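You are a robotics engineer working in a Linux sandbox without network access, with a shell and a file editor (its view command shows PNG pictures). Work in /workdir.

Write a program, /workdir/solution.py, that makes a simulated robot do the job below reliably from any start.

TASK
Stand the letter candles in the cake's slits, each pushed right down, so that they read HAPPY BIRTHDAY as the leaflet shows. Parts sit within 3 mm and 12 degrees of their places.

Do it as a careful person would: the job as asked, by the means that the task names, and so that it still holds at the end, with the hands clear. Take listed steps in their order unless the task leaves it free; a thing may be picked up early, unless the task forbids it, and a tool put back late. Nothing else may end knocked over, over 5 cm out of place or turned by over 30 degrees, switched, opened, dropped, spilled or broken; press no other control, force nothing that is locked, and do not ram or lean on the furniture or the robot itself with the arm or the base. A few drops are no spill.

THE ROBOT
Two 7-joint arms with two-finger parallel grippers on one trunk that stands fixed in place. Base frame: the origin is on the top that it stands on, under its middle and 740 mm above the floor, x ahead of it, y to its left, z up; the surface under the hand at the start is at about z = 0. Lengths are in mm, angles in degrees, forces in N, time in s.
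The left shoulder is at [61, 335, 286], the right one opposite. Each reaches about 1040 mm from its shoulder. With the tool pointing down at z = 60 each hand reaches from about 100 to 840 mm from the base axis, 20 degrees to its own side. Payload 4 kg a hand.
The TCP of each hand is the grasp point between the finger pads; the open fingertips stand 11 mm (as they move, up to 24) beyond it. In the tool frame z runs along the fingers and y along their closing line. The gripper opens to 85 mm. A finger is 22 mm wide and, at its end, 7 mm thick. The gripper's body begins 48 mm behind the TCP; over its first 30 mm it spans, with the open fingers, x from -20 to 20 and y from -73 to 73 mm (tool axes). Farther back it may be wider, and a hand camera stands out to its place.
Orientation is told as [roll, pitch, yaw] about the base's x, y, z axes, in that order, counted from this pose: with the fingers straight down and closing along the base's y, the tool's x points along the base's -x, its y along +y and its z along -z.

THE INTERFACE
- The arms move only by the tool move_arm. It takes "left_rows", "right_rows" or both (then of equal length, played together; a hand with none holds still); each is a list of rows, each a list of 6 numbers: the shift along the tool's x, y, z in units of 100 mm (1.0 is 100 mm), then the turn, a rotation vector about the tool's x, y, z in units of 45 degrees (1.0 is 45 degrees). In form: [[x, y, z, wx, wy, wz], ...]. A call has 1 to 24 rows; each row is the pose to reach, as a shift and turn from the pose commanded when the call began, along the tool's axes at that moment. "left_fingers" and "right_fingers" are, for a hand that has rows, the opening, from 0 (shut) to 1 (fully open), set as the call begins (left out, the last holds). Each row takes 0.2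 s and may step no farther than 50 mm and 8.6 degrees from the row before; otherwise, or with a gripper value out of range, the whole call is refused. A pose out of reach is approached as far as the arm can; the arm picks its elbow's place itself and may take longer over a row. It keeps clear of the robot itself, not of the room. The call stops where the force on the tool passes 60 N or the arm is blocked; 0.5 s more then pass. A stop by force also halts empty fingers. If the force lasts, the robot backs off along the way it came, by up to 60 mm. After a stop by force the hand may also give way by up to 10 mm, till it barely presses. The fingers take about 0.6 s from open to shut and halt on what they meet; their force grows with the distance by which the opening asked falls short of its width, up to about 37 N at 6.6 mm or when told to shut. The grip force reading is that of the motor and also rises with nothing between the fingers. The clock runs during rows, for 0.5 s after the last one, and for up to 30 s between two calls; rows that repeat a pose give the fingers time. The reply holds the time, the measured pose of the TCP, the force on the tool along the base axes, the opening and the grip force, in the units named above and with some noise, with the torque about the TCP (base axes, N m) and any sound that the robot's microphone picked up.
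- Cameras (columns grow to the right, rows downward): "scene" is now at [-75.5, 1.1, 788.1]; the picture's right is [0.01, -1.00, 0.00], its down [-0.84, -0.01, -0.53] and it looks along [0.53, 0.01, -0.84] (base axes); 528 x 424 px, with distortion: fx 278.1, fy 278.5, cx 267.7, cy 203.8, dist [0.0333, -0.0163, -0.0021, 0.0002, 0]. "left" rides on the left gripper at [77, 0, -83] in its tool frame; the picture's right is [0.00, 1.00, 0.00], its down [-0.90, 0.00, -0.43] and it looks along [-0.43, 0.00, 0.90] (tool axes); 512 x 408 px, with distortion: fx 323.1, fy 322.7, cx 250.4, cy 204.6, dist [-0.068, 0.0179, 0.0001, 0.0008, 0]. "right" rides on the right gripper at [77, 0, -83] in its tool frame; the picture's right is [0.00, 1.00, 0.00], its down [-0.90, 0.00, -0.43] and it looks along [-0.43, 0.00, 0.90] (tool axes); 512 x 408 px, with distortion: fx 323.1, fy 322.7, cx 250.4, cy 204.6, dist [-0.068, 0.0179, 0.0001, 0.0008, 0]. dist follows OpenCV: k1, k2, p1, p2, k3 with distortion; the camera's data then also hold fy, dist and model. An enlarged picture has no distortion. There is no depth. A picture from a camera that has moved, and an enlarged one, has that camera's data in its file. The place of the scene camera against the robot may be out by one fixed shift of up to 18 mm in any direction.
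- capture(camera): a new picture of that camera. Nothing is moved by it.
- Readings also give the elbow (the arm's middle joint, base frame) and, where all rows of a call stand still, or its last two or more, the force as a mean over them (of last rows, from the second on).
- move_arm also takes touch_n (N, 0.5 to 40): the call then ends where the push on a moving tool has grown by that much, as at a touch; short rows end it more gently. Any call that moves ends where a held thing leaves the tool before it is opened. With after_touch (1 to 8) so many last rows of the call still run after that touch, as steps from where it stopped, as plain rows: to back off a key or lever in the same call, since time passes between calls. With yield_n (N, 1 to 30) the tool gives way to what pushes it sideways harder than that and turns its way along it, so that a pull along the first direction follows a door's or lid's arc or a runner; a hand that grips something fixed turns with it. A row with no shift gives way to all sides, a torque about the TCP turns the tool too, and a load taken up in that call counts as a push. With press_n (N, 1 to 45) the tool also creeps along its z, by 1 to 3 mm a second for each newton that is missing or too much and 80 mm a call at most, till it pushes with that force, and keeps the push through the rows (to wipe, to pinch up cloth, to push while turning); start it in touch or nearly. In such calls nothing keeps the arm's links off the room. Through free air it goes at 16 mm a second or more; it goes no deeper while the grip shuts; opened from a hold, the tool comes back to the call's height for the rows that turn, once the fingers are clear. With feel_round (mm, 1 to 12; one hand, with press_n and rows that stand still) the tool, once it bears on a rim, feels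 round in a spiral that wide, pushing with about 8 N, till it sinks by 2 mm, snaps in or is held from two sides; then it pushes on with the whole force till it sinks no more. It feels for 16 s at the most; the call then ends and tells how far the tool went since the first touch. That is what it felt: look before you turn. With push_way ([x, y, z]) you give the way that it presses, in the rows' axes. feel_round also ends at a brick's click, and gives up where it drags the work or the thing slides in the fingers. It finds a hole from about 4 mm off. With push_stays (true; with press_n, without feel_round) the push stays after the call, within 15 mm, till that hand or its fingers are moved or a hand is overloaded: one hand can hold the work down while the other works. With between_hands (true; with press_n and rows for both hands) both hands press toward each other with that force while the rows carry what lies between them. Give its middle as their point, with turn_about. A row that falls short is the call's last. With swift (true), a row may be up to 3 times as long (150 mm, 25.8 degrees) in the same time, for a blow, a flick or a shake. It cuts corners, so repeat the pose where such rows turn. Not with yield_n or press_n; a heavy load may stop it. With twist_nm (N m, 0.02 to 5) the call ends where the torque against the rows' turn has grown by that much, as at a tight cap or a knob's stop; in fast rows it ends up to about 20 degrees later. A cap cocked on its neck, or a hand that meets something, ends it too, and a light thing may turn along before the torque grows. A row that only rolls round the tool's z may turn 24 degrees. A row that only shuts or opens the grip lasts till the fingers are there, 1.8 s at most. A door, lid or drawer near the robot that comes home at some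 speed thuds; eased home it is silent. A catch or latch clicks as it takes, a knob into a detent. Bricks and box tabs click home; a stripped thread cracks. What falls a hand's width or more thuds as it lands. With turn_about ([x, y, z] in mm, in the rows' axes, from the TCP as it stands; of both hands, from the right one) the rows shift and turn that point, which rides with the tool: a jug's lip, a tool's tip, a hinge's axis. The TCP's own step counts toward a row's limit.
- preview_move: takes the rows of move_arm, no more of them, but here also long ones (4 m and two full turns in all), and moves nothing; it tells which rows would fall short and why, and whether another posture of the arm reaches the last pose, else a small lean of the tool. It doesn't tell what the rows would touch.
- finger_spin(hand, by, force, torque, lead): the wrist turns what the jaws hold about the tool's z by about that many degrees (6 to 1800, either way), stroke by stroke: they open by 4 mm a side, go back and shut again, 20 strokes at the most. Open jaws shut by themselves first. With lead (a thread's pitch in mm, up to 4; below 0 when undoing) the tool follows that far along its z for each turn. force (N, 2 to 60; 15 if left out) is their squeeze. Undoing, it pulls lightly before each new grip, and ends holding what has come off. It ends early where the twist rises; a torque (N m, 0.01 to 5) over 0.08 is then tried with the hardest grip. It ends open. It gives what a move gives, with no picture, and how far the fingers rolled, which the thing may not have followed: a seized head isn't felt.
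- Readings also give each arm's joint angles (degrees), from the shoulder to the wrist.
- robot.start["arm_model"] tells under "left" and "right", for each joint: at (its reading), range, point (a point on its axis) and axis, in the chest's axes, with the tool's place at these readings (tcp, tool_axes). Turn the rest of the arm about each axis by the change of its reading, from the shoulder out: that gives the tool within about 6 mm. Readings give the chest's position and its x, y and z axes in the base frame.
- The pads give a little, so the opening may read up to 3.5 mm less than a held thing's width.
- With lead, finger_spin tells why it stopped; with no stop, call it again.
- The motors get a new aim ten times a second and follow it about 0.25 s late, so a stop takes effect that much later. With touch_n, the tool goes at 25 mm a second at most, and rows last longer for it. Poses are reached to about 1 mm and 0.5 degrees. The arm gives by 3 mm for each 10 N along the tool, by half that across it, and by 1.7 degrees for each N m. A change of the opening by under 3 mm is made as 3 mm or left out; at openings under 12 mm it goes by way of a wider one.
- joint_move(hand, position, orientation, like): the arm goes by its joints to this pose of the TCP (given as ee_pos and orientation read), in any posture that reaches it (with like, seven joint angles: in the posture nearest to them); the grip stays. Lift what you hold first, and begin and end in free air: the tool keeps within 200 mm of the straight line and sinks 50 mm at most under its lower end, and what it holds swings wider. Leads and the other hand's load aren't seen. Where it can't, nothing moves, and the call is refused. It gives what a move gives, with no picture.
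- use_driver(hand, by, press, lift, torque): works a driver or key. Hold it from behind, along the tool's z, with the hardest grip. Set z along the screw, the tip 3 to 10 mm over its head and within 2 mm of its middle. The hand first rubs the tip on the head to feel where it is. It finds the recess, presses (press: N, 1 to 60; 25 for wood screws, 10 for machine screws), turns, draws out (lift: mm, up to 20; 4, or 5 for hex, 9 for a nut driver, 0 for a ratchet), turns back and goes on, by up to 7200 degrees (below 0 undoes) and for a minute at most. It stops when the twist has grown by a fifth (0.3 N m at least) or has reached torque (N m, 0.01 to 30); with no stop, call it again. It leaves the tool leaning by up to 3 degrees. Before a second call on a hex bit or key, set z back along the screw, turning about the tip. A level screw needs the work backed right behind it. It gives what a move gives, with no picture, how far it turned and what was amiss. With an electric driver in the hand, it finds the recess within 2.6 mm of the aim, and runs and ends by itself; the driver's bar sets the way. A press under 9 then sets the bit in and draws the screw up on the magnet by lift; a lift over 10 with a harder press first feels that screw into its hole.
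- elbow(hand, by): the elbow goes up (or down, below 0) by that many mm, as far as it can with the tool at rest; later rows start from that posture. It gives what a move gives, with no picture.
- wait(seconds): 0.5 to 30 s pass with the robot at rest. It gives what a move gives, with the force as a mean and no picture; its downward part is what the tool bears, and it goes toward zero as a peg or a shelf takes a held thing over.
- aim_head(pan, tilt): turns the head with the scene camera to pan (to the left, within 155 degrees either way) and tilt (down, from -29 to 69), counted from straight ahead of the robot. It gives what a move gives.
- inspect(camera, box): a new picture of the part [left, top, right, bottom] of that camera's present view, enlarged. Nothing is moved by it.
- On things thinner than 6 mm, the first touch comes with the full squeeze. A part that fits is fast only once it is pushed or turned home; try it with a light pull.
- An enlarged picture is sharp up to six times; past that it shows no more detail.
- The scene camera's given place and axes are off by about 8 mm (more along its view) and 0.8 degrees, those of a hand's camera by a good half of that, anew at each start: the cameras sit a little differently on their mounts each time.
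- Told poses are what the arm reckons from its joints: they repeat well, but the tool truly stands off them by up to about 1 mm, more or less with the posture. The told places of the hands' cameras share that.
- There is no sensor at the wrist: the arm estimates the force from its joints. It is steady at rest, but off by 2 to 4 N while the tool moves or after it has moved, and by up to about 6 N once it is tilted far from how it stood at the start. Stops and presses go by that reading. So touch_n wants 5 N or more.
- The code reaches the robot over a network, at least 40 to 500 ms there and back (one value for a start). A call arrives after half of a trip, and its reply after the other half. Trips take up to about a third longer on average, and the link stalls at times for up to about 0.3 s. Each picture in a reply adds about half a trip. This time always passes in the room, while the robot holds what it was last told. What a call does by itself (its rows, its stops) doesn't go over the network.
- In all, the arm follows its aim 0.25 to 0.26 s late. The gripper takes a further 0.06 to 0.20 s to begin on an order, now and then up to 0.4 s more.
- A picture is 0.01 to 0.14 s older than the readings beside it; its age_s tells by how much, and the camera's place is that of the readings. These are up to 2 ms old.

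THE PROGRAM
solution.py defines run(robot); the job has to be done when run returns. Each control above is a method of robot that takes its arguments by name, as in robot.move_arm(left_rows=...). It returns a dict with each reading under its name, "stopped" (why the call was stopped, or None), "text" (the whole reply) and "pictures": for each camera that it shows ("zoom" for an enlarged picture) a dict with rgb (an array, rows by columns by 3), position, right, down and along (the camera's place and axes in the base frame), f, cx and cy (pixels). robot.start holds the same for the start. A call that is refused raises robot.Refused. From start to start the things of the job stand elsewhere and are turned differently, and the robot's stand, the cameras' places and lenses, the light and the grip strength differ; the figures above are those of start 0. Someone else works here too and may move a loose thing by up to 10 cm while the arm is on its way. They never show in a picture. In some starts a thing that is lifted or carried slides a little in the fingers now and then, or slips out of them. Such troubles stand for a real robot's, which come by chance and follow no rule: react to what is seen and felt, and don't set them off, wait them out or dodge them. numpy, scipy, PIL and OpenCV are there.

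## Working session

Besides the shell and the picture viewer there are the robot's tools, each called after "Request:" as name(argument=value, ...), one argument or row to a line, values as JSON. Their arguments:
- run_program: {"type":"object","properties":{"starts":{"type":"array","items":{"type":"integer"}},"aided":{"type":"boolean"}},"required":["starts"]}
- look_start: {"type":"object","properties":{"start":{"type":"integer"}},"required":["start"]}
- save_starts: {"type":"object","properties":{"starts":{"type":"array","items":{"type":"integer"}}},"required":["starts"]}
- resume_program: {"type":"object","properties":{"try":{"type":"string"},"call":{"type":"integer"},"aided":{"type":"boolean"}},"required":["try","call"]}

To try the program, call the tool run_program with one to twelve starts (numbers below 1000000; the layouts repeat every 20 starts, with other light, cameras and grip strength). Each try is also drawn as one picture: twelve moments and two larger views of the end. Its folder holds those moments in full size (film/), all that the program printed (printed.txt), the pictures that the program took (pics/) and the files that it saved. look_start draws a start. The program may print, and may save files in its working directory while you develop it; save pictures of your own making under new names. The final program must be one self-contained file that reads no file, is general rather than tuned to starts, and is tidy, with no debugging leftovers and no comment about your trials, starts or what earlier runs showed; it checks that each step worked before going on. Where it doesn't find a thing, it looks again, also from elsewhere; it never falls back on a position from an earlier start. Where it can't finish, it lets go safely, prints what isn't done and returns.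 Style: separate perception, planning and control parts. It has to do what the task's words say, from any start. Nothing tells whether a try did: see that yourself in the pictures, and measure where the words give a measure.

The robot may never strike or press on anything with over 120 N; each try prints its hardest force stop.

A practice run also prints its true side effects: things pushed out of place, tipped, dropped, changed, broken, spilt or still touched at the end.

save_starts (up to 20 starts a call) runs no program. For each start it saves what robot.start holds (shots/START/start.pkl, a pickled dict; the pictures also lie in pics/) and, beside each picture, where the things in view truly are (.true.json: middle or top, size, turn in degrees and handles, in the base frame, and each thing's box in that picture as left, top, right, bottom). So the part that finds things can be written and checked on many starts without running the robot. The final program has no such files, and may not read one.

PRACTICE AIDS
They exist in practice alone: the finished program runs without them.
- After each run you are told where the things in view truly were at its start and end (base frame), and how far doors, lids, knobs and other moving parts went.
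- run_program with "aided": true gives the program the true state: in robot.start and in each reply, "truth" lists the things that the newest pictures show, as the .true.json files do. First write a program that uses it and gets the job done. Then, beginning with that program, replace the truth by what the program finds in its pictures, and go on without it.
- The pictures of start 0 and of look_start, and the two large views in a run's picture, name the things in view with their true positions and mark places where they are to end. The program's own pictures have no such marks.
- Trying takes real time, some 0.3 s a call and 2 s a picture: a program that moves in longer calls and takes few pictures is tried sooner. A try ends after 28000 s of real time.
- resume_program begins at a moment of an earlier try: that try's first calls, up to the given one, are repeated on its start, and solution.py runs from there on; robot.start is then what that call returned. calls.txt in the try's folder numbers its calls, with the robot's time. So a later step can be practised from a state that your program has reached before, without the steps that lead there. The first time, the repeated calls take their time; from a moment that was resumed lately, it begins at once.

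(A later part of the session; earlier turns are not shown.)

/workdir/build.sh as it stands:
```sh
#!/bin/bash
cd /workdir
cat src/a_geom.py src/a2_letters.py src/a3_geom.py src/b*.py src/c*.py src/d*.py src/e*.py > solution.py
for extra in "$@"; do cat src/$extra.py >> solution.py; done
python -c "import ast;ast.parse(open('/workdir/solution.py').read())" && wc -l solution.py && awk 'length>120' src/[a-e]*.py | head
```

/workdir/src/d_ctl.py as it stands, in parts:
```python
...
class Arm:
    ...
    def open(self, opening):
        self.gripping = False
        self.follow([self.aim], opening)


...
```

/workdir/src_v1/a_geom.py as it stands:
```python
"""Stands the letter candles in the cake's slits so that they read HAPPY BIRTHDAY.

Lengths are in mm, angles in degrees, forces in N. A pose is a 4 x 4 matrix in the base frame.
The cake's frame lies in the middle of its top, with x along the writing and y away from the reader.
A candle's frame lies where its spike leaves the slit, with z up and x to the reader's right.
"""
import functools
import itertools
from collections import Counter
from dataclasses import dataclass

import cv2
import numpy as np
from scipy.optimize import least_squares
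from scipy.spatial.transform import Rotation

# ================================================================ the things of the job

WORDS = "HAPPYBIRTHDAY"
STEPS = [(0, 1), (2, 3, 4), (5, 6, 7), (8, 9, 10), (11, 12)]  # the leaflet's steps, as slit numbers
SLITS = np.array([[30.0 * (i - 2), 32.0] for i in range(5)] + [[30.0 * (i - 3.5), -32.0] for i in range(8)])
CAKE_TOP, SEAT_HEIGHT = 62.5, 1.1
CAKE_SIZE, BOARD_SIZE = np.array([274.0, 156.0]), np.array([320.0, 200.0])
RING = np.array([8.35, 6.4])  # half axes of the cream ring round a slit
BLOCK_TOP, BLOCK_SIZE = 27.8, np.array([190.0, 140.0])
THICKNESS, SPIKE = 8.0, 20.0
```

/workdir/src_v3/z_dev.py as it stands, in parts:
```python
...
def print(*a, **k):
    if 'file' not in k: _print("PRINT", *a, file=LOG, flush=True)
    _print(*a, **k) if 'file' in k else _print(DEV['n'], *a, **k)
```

Request:
resume_program(
  try="023_start312",
  call=57,
)

```text
start 312: the program ran to its end; ended at 123 s after 11 calls; force stops 0; side effects: lc candle1 is still touched; picture: runs/028_start312/film.png
truly, at the start (base frame, mm): birthday cake middle [335.0, -27.0, 34.0], turned -102.0 degrees; red letter candle middle [336.0, 360.0, 34.0], turned -87.0 degrees; yellow letter candle middle [338.0, 317.0, 34.0], turned -87.0 degrees; pink letter candle middle [341.0, 272.0, 34.0], turned -87.0 degrees; green letter candle middle [344.0, 229.0, 34.0], turned -87.0 degrees; red letter candle middle [256.0, 356.0, 34.0], turned -87.0 degrees; blue letter candle middle [259.0, 312.0, 34.0], turned -87.0 degrees; orange letter candle middle [261.0, 268.0, 34.0], turned -87.0 degrees; yellow letter candle middle [310.0, -276.0, 34.0], turned -74.0 degrees; white letter candle middle [322.0, -318.0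, 34.0], turned -74.0 degrees; purple letter candle middle [334.0, -361.0, 34.0], turned -74.0 degrees; orange letter candle middle [346.0, -403.0, 34.0], turned -74.0 degrees; teal letter candle middle [233.0, -298.0, 34.0], turned -74.0 degrees; green letter candle middle [245.0, -340.0, 34.0], turned -74.0 degrees; icing leaflet middle [587.0, -253.0, 133.0], turned -90.0 degrees; candle leaflet middle [587.0, 207.0, 133.0], turned -90.0 degrees
truly, at the end (base frame, mm): birthday cake middle [335.0, -27.0, 34.0], turned -102.0 degrees; red letter candle middle [336.0, 360.0, 34.0], turned -87.0 degrees; yellow letter candle middle [338.0, 317.0, 34.0], turned -87.0 degrees; pink letter candle middle [341.0, 272.0, 34.0], turned -87.0 degrees; green letter candle middle [344.0, 229.0, 34.0], turned -87.0 degrees; red letter candle middle [256.0, 356.0, 34.0], turned -87.0 degrees; blue letter candle middle [259.0, 312.0, 34.0], turned -87.0 degrees; orange letter candle middle [261.0, 268.0, 34.0], turned -87.0 degrees; yellow letter candle middle [310.0, -275.0, 34.0], turned -75.0 degrees; white letter candle middle [322.0, -317.0, 34.0], turned -75.0 degrees; purple letter candle middle [334.0, -360.0, 34.0], turned -75.0 degrees; orange letter candle middle [345.0, -402.0, 155.0], turned -74.0 degrees; teal letter candle middle [233.0, -296.0, 34.0], turned -75.0 degrees; green letter candle middle [245.0, -339.0, 34.0], turned -75.0 degrees; walnut candle block middle [289.0, -349.0, 14.0], turned -75.0 degrees; red tea towel middle [317.0, 496.0, 23.0], its own corners [[200.0, 566.0, 35.0], [225.0, 414.0, 53.0], [419.0, 424.0, 39.0], [436.0, 561.0, 16.0]], 21% lying open
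   [346.8, -403.8, 74.6] [0.1, 0.6, -5.3] 8.1 
   [346.2, -404.1, 90.5] [-0.5, -1.5, -6.1] 8.4 
   [347.2, -404.6, 62.3] [-1.1, -1.0, 1.1] 8.1 
   [346.8, -404.8, 62.3] [-0.2, -1.1, -1.4] 21.6 
   [346.9, -403.9, 97.9] [0.7, -0.1, -0.3] 21.6 
setback the candle was wedged in its hole
   [346.8, -404.0, 97.7] [-0.1, -0.2, -1.3] 25.5 
   [346.4, -404.3, 59.2] [0.7, -0.7, 1.1] 25.5 
   [346.4, -404.2, 59.4] [0.6, -1.3, 0.5] 8.1 
   [346.3, -404.2, 73.5] [-0.5, -0.3, -1.9] 8.1 
   [346.5, -404.1, 89.8] [0.6, 0.2, -1.0] 8.1 
   [346.2, -404.1, 179.9] [0.9, -1.1, -0.9] 8.1 
came free
```

```bash
cd /workdir; ./build.sh z_dev
```

```text
1532 solution.py
```

Request:
run_program(
  starts=[402,408,412,415],
)

```text
start 402: the program ran to its end; ended at 654 s after 366 calls; force stops 0; side effects: none; picture: runs/029_start402/film.png
truly, at the start (base frame, mm): birthday cake middle [354.0, -64.0, 34.0], turned -99.0 degrees; red letter candle middle [376.0, 292.0, 34.0], turned -94.0 degrees; yellow letter candle middle [373.0, 248.0, 34.0], turned -94.0 degrees; pink letter candle middle [369.0, 203.0, 34.0], turned -94.0 degrees; green letter candle middle [366.0, 160.0, 34.0], turned -94.0 degrees; red letter candle middle [296.0, 298.0, 34.0], turned -94.0 degrees; blue letter candle middle [293.0, 254.0, 34.0], turned -94.0 degrees; orange letter candle middle [290.0, 210.0, 34.0], turned -94.0 degrees; yellow letter candle middle [381.0, -333.0, 34.0], turned -92.0 degrees; white letter candle middle [379.0, -378.0, 34.0], turned -92.0 degrees; purple letter candle middle [378.0, -421.0, 34.0], turned -92.0 degrees; orange letter candle middle [376.0, -465.0, 34.0], turned -92.0 degrees; teal letter candle middle [301.0, -330.0, 34.0],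 turned -92.0 degrees; green letter candle middle [299.0, -374.0, 34.0], turned -92.0 degrees; icing leaflet middle [637.0, -303.0, 133.0], turned -90.0 degrees; candle leaflet middle [622.0, 165.0, 133.0], turned -91.0 degrees
truly, at the end (base frame, mm): birthday cake middle [354.0, -64.0, 34.0], turned -99.0 degrees; red letter candle middle [394.0, -10.0, 70.0], turned -99.0 degrees; yellow letter candle middle [385.0, -69.0, 70.0], turned -99.0 degrees; pink letter candle middle [329.0, -15.0, 70.0], turned -99.0 degrees; green letter candle middle [376.0, -129.0, 70.0], turned -99.0 degrees; red letter candle middle [320.0, -74.0, 70.0], turned -99.0 degrees; blue letter candle middle [338.0, 44.0, 70.0], turned -99.0 degrees; orange letter candle middle [390.0, -40.0, 70.0], turned -99.0 degrees; yellow letter candle middle [381.0, -98.0, 70.0], turned -99.0 degrees; white letter candle middle [315.0, -104.0, 70.0], turned -99.0 degrees; purple letter candle middle [334.0, 15.0, 70.0], turned -99.0 degrees; orange letter candle middle [311.0, -134.0, 70.0], turned -99.0 degrees; teal letter candle middle [324.0, -44.0, 70.0], turned -99.0 degrees; green letter candle middle [306.0, -163.0, 70.0], turned -99.0 degrees; teal t-shirt middle [429.0, -705.0, 35.0], its own corners (two of the hem, then the upper outer ends) [[510.0, -709.0, 2.0], [434.0, -728.0, 1.0], [413.0, -606.0, 1.0], [490.0, -778.0, 3.0]], the middle of its top edge [337.0, -652.0, 2.0], 17% lying open; red tea towel middle [367.0, 446.0, 23.0], its own corners [[250.0, 516.0, 35.0], [275.0, 364.0, 53.0], [469.0, 374.0, 39.0], [486.0, 511.0, 16.0]], 21% lying open
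366 All candles are seated: HAPPY BIRTHDAY.

start 408: the program ran to its end; ended at 645 s after 366 calls; force stops 0; side effects: none; picture: runs/029_start408/film.png
truly, at the start (base frame, mm): birthday cake middle [256.0, -73.0, 34.0], turned -73.0 degrees; red letter candle middle [288.0, 293.0, 34.0], turned -90.0 degrees; yellow letter candle middle [288.0, 249.0, 34.0], turned -90.0 degrees; pink letter candle middle [288.0, 205.0, 34.0], turned -90.0 degrees; green letter candle middle [288.0, 161.0, 34.0], turned -90.0 degrees; red letter candle middle [208.0, 293.0, 34.0], turned -90.0 degrees; blue letter candle middle [208.0, 249.0, 34.0], turned -90.0 degrees; orange letter candle middle [208.0, 205.0, 34.0], turned -90.0 degrees; yellow letter candle middle [265.0, -319.0, 34.0], turned -87.0 degrees; white letter candle middle [268.0, -364.0, 34.0], turned -87.0 degrees; purple letter candle middle [270.0, -407.0, 34.0], turned -87.0 degrees; orange letter candle middle [273.0, -451.0, 34.0], turned -87.0 degrees; teal letter candle middle [185.0, -324.0, 34.0], turned -87.0 degrees; green letter candle middle [188.0, -368.0, 34.0], turned -87.0 degrees; candle leaflet middle [517.0, 145.0, 133.0], turned -91.0 degrees; icing leaflet middle [537.0, -303.0, 133.0], turned -90.0 degrees
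truly, at the end (base frame, mm): birthday cake middle [256.0, -73.0, 34.0], turned -73.0 degrees; red letter candle middle [269.0, -6.0, 70.0], turned -73.0 degrees; yellow letter candle middle [287.0, -64.0, 70.0], turned -73.0 degrees; pink letter candle middle [213.0, -40.0, 70.0], turned -73.0 degrees; green letter candle middle [305.0, -121.0, 70.0], turned -73.0 degrees; red letter candle middle [231.0, -97.0, 70.0], turned -73.0 degrees; blue letter candle middle [195.0, 18.0, 70.0], turned -73.0 degrees; orange letter candle middle [248.0, -155.0, 70.0], turned -73.0 degrees; yellow letter candle middle [296.0, -92.0, 70.0], turned -73.0 degrees; white letter candle middle [239.0, -126.0, 70.0], turned -73.0 degrees; purple letter candle middle [204.0, -11.0, 70.0], turned -73.0 degrees; orange letter candle middle [278.0, -35.0, 70.0], turned -73.0 degrees; teal letter candle middle [221.0, -69.0, 70.0], turned -73.0 degrees; green letter candle middle [257.0, -184.0, 70.0], turned -73.0 degrees; teal t-shirt middle [329.0, -705.0, 35.0], its own corners (two of the hem, then the upper outer ends) [[410.0, -710.0, 2.0], [334.0, -728.0, 1.0], [313.0, -607.0, 1.0], [390.0, -778.0, 3.0]], the middle of its top edge [237.0, -653.0, 2.0], 17% lying open; red tea towel middle [267.0, 446.0, 23.0], its own corners [[150.0, 516.0, 35.0], [175.0, 364.0, 53.0], [369.0, 374.0, 39.0], [386.0, 511.0, 16.0]], 21% lying open
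366 All candles are seated: HAPPY BIRTHDAY.

start 412: the program ran to its end; ended at 590 s after 375 calls; force stops 0; side effects: none; picture: runs/029_start412/film.png
truly, at the start (base frame, mm): birthday cake middle [335.0, -27.0, 34.0], turned -102.0 degrees; red letter candle middle [336.0, 360.0, 34.0], turned -87.0 degrees; yellow letter candle middle [338.0, 317.0, 34.0], turned -87.0 degrees; pink letter candle middle [341.0, 272.0, 34.0], turned -87.0 degrees; green letter candle middle [344.0, 229.0, 34.0], turned -87.0 degrees; red letter candle middle [256.0, 356.0, 34.0], turned -87.0 degrees; blue letter candle middle [259.0, 312.0, 34.0], turned -87.0 degrees; orange letter candle middle [261.0, 268.0, 34.0], turned -87.0 degrees; yellow letter candle middle [310.0, -276.0, 34.0], turned -74.0 degrees; white letter candle middle [322.0, -318.0, 34.0], turned -74.0 degrees; purple letter candle middle [334.0, -361.0, 34.0], turned -74.0 degrees; orange letter candle middle [346.0, -403.0, 34.0], turned -74.0 degrees; teal letter candle middle [233.0, -298.0, 34.0], turned -74.0 degrees; green letter candle middle [245.0, -340.0, 34.0], turned -74.0 degrees; icing leaflet middle [587.0, -253.0, 133.0], turned -90.0 degrees; candle leaflet middle [587.0, 207.0, 133.0], turned -90.0 degrees
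truly, at the end (base frame, mm): birthday cake middle [335.0, -27.0, 34.0], turned -102.0 degrees; red letter candle middle [379.0, 25.0, 70.0], turned -102.0 degrees; yellow letter candle middle [367.0, -33.0, 70.0], turned -102.0 degrees; pink letter candle middle [313.0, 24.0, 70.0], turned -102.0 degrees; green letter candle middle [354.0, -92.0, 70.0], turned -102.0 degrees; red letter candle middle [301.0, -35.0, 70.0], turned -101.0 degrees; blue letter candle middle [325.0, 83.0, 70.0], turned -102.0 degrees; orange letter candle middle [289.0, -93.0, 70.0], turned -102.0 degrees; yellow letter candle middle [361.0, -62.0, 70.0], turned -102.0 degrees; white letter candle middle [294.0, -64.0, 70.0], turned -101.0 degrees; purple letter candle middle [319.0, 53.0, 70.0], turned -102.0 degrees; orange letter candle middle [372.0, -4.0, 70.0], turned -102.0 degrees; teal letter candle middle [307.0, -6.0, 70.0], turned -102.0 degrees; green letter candle middle [282.0, -123.0, 70.0], turned -102.0 degrees; teal t-shirt middle [379.0, -655.0, 35.0], its own corners (two of the hem, then the upper outer ends) [[460.0, -659.0, 2.0], [384.0, -678.0, 1.0], [363.0, -556.0, 1.0], [440.0, -728.0, 3.0]], the middle of its top edge [287.0, -602.0, 2.0], 17% lying open; red tea towel middle [317.0, 496.0, 23.0], its own corners [[200.0, 566.0, 35.0], [225.0, 414.0, 53.0], [419.0, 424.0, 39.0], [436.0, 561.0, 16.0]], 21% lying open
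270 dev: insertion took 7 calls [-0.  -0.4 10.4]
375 All candles are seated: HAPPY BIRTHDAY.

start 415: the program ran to its end; ended at 735 s after 375 calls; force stops 0; side effects: none; picture: runs/029_start415/film.png
truly, at the start (base frame, mm): birthday cake middle [262.0, -21.0, 34.0], turned -91.0 degrees; red letter candle middle [283.0, 360.0, 34.0], turned -84.0 degrees; yellow letter candle middle [287.0, 316.0, 34.0], turned -84.0 degrees; pink letter candle middle [292.0, 272.0, 34.0], turned -84.0 degrees; green letter candle middle [296.0, 229.0, 34.0], turned -84.0 degrees; red letter candle middle [203.0, 352.0, 34.0], turned -84.0 degrees; blue letter candle middle [208.0, 308.0, 34.0], turned -84.0 degrees; orange letter candle middle [212.0, 264.0, 34.0], turned -84.0 degrees; yellow letter candle middle [250.0, -260.0, 34.0], turned -86.0 degrees; white letter candle middle [254.0, -304.0, 34.0], turned -86.0 degrees; purple letter candle middle [257.0, -348.0, 34.0], turned -86.0 degrees; orange letter candle middle [260.0, -392.0, 34.0], turned -86.0 degrees; teal letter candle middle [171.0, -266.0, 34.0], turned -86.0 degrees; green letter candle middle [174.0, -310.0, 34.0], turned -86.0 degrees; candle leaflet middle [517.0, 267.0, 133.0], turned -93.0 degrees; icing leaflet middle [537.0, -253.0, 133.0], turned -90.0 degrees
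truly, at the end (base frame, mm): birthday cake middle [262.0, -21.0, 34.0], turned -91.0 degrees; red letter candle middle [295.0, 38.0, 70.0], turned -91.0 degrees; yellow letter candle middle [294.0, -21.0, 70.0], turned -91.0 degrees; pink letter candle middle [231.0, 24.0, 70.0], turned -91.0 degrees; green letter candle middle [292.0, -82.0, 70.0], turned -91.0 degrees; red letter candle middle [229.0, -36.0, 70.0], turned -91.0 degrees; blue letter candle middle [232.0, 84.0, 70.0], turned -91.0 degrees; orange letter candle middle [294.0, 8.0, 70.0], turned -91.0 degrees; yellow letter candle middle [293.0, -52.0, 70.0], turned -91.0 degrees; white letter candle middle [229.0, -65.0, 70.0], turned -91.0 degrees; purple letter candle middle [231.0, 55.0, 70.0], turned -91.0 degrees; orange letter candle middle [228.0, -95.0, 70.0], turned -91.0 degrees; teal letter candle middle [230.0, -6.0, 70.0], turned -91.0 degrees; green letter candle middle [227.0, -125.0, 70.0], turned -91.0 degrees; teal t-shirt middle [329.0, -655.0, 35.0], its own corners (two of the hem, then the upper outer ends) [[410.0, -660.0, 2.0], [334.0, -678.0, 1.0], [313.0, -557.0, 1.0], [390.0, -728.0, 3.0]], the middle of its top edge [237.0, -603.0, 2.0], 17% lying open; red tea towel middle [267.0, 496.0, 23.0], its own corners [[150.0, 566.0, 35.0], [175.0, 414.0, 53.0], [369.0, 424.0, 39.0], [386.0, 561.0, 16.0]], 21% lying open
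375 All candles are seated: HAPPY BIRTHDAY.
```

```bash
cd /workdir; grep -n -B28 -A6 "insertion took" runs/029_start412/log.txt | sed -E 's/J\[[^]]*\]//' | cut -c1-150 | grep -v joint_move; python - <<'E'
import re,glob,numpy as np
D=[]
for f in sorted(glob.glob('/workdir/runs/029*/log.txt')):
    M=[]
    for l in open(f):
        m=re.match(r'(\d+) (move_arm|joint_move) (\w+) t=\S+ (\[.*?\]) (\[.*?\]) J\[.*?\] F(\[.*?\]) g=([\d.]+) ?(.*)',l)
        if m: M.append(eval(m[6])[2])
        m=re.match(r'   lowered to \[(.*?)\]',l)
        if m: D.append((M[-1]-(M[-2]+M[-3])/2,float(m[1].split()[2])))
print(np.percentile(D,[0,10,50,90,100],axis=0).T.round(1))
E
```

```text
255-   lowered to [ 0.5  0.2 -0.1 -0.  -0.  -0.3] fingers -0.3 0.45
256-245 move_arm right t=390.5 [326.2, 79.7, 96.0] [0.0, 10.0, -102.1]  F[2.4, -1.9, 1.9] g=22.4 
257-246 move_arm right t=391.7 [326.0, 79.8, 134.3] [0.1, 10.0, -102.1]  F[1.5, -0.6, -2.0] g=22.4 
258-   @247 fit_in_slit B q=0.87 h=0.5
259-   @247 plan_move ===== 10 D right side 1 lean 10
260-248 move_arm right t=392.7 [326.1, 79.4, 179.4] [0.0, 10.1, -102.1]  F[-0.3, 0.2, -1.0] g=22.4 
263-   @251 fit_standing D q=0.95 (322.7,-318.6,27.8 y-74.5) moved [-0.1 -0.2 -2.5]
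264-252 move_arm right t=399.7 [322.9, -320.8, 98.9] [0.2, -10.0, 105.4]  F[1.6, -1.4, -2.6] g=26.4 
265-   @253 fit_standing D q=0.92 (323.3,-319.1,27.8 y-74.5) moved [ 0.6  0.4 -0. ]
266-254 move_arm right t=401.9 [323.5, -321.4, 61.0] [0.2, -10.0, 105.4]  F[0.5, 0.4, -0.9] g=26.4 
267-255 move_arm right t=403.1 [323.5, -321.3, 61.0] [0.2, -10.0, 105.3]  F[0.1, 0.4, -0.9] g=8.0 
268-256 move_arm right t=404.2 [324.3, -321.7, 75.1] [0.2, -10.0, 105.4]  F[2.0, 0.1, -2.4] g=8.0 
269-258 move_arm right t=405.5 [323.8, -321.4, 91.0] [0.2, -10.0, 105.3]  F[0.9, 0.1, -2.2] g=8.0 
270-259 move_arm right t=406.9 [323.5, -321.6, 179.9] [0.0, -10.1, 105.4]  F[1.7, 1.5, -0.7] g=8.0 
272-   @261 refine_cake (336.2,-27.1,62.5 y-101.8) moved [-0.   0.1 -0.1] [ 7  7 11 14 19  9  0  0  0 15 24 24 24]
273-262 move_arm right t=413.0 [294.5, -66.7, 131.3] [-0.3, -10.0, 78.0]  F[1.9, -1.3, 0.2] g=8.0 
274-   @263 refine_cake (336.4,-27.1,62.5 y-101.8) moved [-0.   0.2  0.1] [ 7  7 13 19 19  0  0  8  1  1 23 24 24]
275-   @264 measure_slide D [ 0.  0. -0.] 
276-265 move_arm right t=414.3 [295.4, -67.2, 121.9] [0.2, -9.9, 78.0]  F[1.2, -1.8, -1.3] g=8.0 
277-266 move_arm right t=419.1 [295.4, -66.9, 112.4] [0.2, -9.7, 78.0]  F[1.0, -3.6, 1.0] g=8.0 
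278-267 move_arm right t=422.8 [295.4, -66.7, 106.6] [0.2, -10.0, 78.0]  F[1.6, -1.0, 3.3] g=8.0 stopped in row 16 (right hand): the force on the tool
279-268 move_arm right t=423.5 [295.3, -66.9, 108.2] [0.2, -9.9, 77.9]  F[1.9, -1.3, 2.0] g=8.0 
280-269 move_arm right t=425.7 [295.6, -66.5, 106.5] [0.1, -10.0, 78.5]  F[1.7, -0.6, 2.6] g=8.0 stopped in row 8 (right hand): the force on the tool 
281-270 move_arm right t=426.4 [295.1, -66.6, 107.2] [0.0, -10.0, 78.5]  F[2.8, -0.2, 1.1] g=8.0 
282-   lowered to [-0.  -0.4 10.4  0.  -0.   0.3] fingers -0.48 -0.8
283:PRINT dev: insertion took 7 calls [-0.  -0.4 10.4]
284-271 move_arm right t=427.4 [295.0, -66.6, 107.3] [0.0, -10.0, 78.5]  F[2.3, 0.1, -0.3] g=22.4 
285-272 move_arm right t=428.5 [294.9, -66.4, 145.1] [0.0, -10.1, 78.5]  F[1.5, 0.7, 0.1] g=22.4 
286-   @273 fit_in_slit D q=0.87 h=1.5
287-   @273 plan_move ===== 9 H right side -1 lean -10
288-274 move_arm right t=429.5 [294.7, -66.4, 179.8] [0.0, -10.1, 78.6]  F[0.9, 0.3, -1.2] g=22.4 
[[-1.2 -0.3  2.3  5.6  6.2]
 [-0.6 -0.2  0.1  1.2 10.4]]
```

```bash
cd /workdir; ./build.sh; rm -rf src_v4; cp -r src src_v4; cp solution.py my/solution_v4.py; python -m pyflakes solution.py 2>&1 | head; grep -nE "open\(|pickle|truth|DEV|RUB|start [0-9]" solution.py; python - <<'E'
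import ast,re
s=open('/workdir/solution.py').read(); t=ast.parse(s)
names=[n.name for n in ast.walk(t) if isinstance(n,(ast.FunctionDef,ast.ClassDef))]+[x.id for n in t.body if isinstance(n,ast.Assign) for tg in n.targets for x in ast.walk(tg) if isinstance(x,ast.Name)]
print('unused:',[n for n in names if len(re.findall(r'\b'+n+r'\b',s))<2])
E
diff my/solution_v3.py solution.py
```

```text
1468 solution.py
python3.13: No module named pyflakes
1037:            self.open(opening)
1041:    def open(self, opening):
1325:        holder.open(PICK_OPENING)
1382:        arm.open(arm.reading("finger_gap") + RELEASE_GAP)
unused: []
933a934,935
> PUSH_PAST = 0.7  # how far past its seat a candle is aimed, so that its foot comes to bear
> TOUCH, SEATING_TOUCH = 5, 3  # with short rows, these stay under the 7 N that dent a cake
954a957,961
>     @property
>     def burden(self):
>         """How far the fingers are apart, and the weight on the tool."""
>         return np.array([self.reading("finger_gap"), max(0, -self.reading("contact_force")[2])])
> 
1016a1024,1031
>     def push_home(self, goal):
>         """Pushes a spike down its slit till the letter bears. One that binds isn't forced: it settles when let go."""
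>         for _ in range(2):
>             if self.follow([raised(goal, 2.5)], step=0.6, touch_n=TOUCH):
>                 self.follow([raised(goal, -PUSH_PAST)], step=0.3, touch_n=SEATING_TOUCH)
>                 return
>             self.follow([raised(self.aim, 1.5)])
> 
1113,1115c1128,1129
< PUSH_PAST = 0.9  # how far past its seat a candle is aimed, so that its foot comes to bear
< TOUCH, SEATING_TOUCH = 5, 3  # with short rows, these stay under the 7 N that dent a cake
< RUB = 9  # a spike may rub this hard on its way down a slit
---
> BUMP = 9  # a push that tells of something in the way over a block
> WEDGED = (0.15, 3.5)  # a block that hangs on a spike prises the fingers this far apart, or adds this much weight
1265c1279
<         arm.follow([goal], touch_n=RUB)
---
>         arm.follow([goal], touch_n=BUMP)
1273c1287
<         """Takes a standing candle and lifts it out."""
---
>         """Takes a standing candle out of its block or slit."""
1280c1294,1299
<         arm.glide(raised(arm.aim, 14))
---
>         self.draw_out(arm)
> 
>     def draw_out(self, arm):
>         """Lifts the load's spike out of its hole; sets the load back and lets go if the block comes along."""
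>         bottom, burden = arm.aim, arm.burden
>         arm.glide(raised(bottom, 14))
1282c1301,1307
<         arm.glide(raised(arm.aim, 16), aloft(arm.aim))
---
>         arm.glide(raised(bottom, SPIKE + 10))
>         if np.any(arm.burden - burden > WEDGED):
>             arm.follow([bottom], step=1.3, touch_n=BUMP)
>             if gap(arm.pose, bottom)[0] < SPIKE / 2:
>                 self.let_go(arm)
>                 raise Setback("the candle was wedged in its hole")
>         arm.glide(aloft(arm.aim))
1352,1353c1377
<                 arm.follow([raised(goal, 2.5)], step=1.3, touch_n=RUB)
<                 arm.follow([raised(goal, -PUSH_PAST)], step=0.3, touch_n=SEATING_TOUCH)
---
>                 arm.push_home(goal)
1369c1393
<         if counts[slit] < 10:
---
>         if counts[slit] < 8:
```

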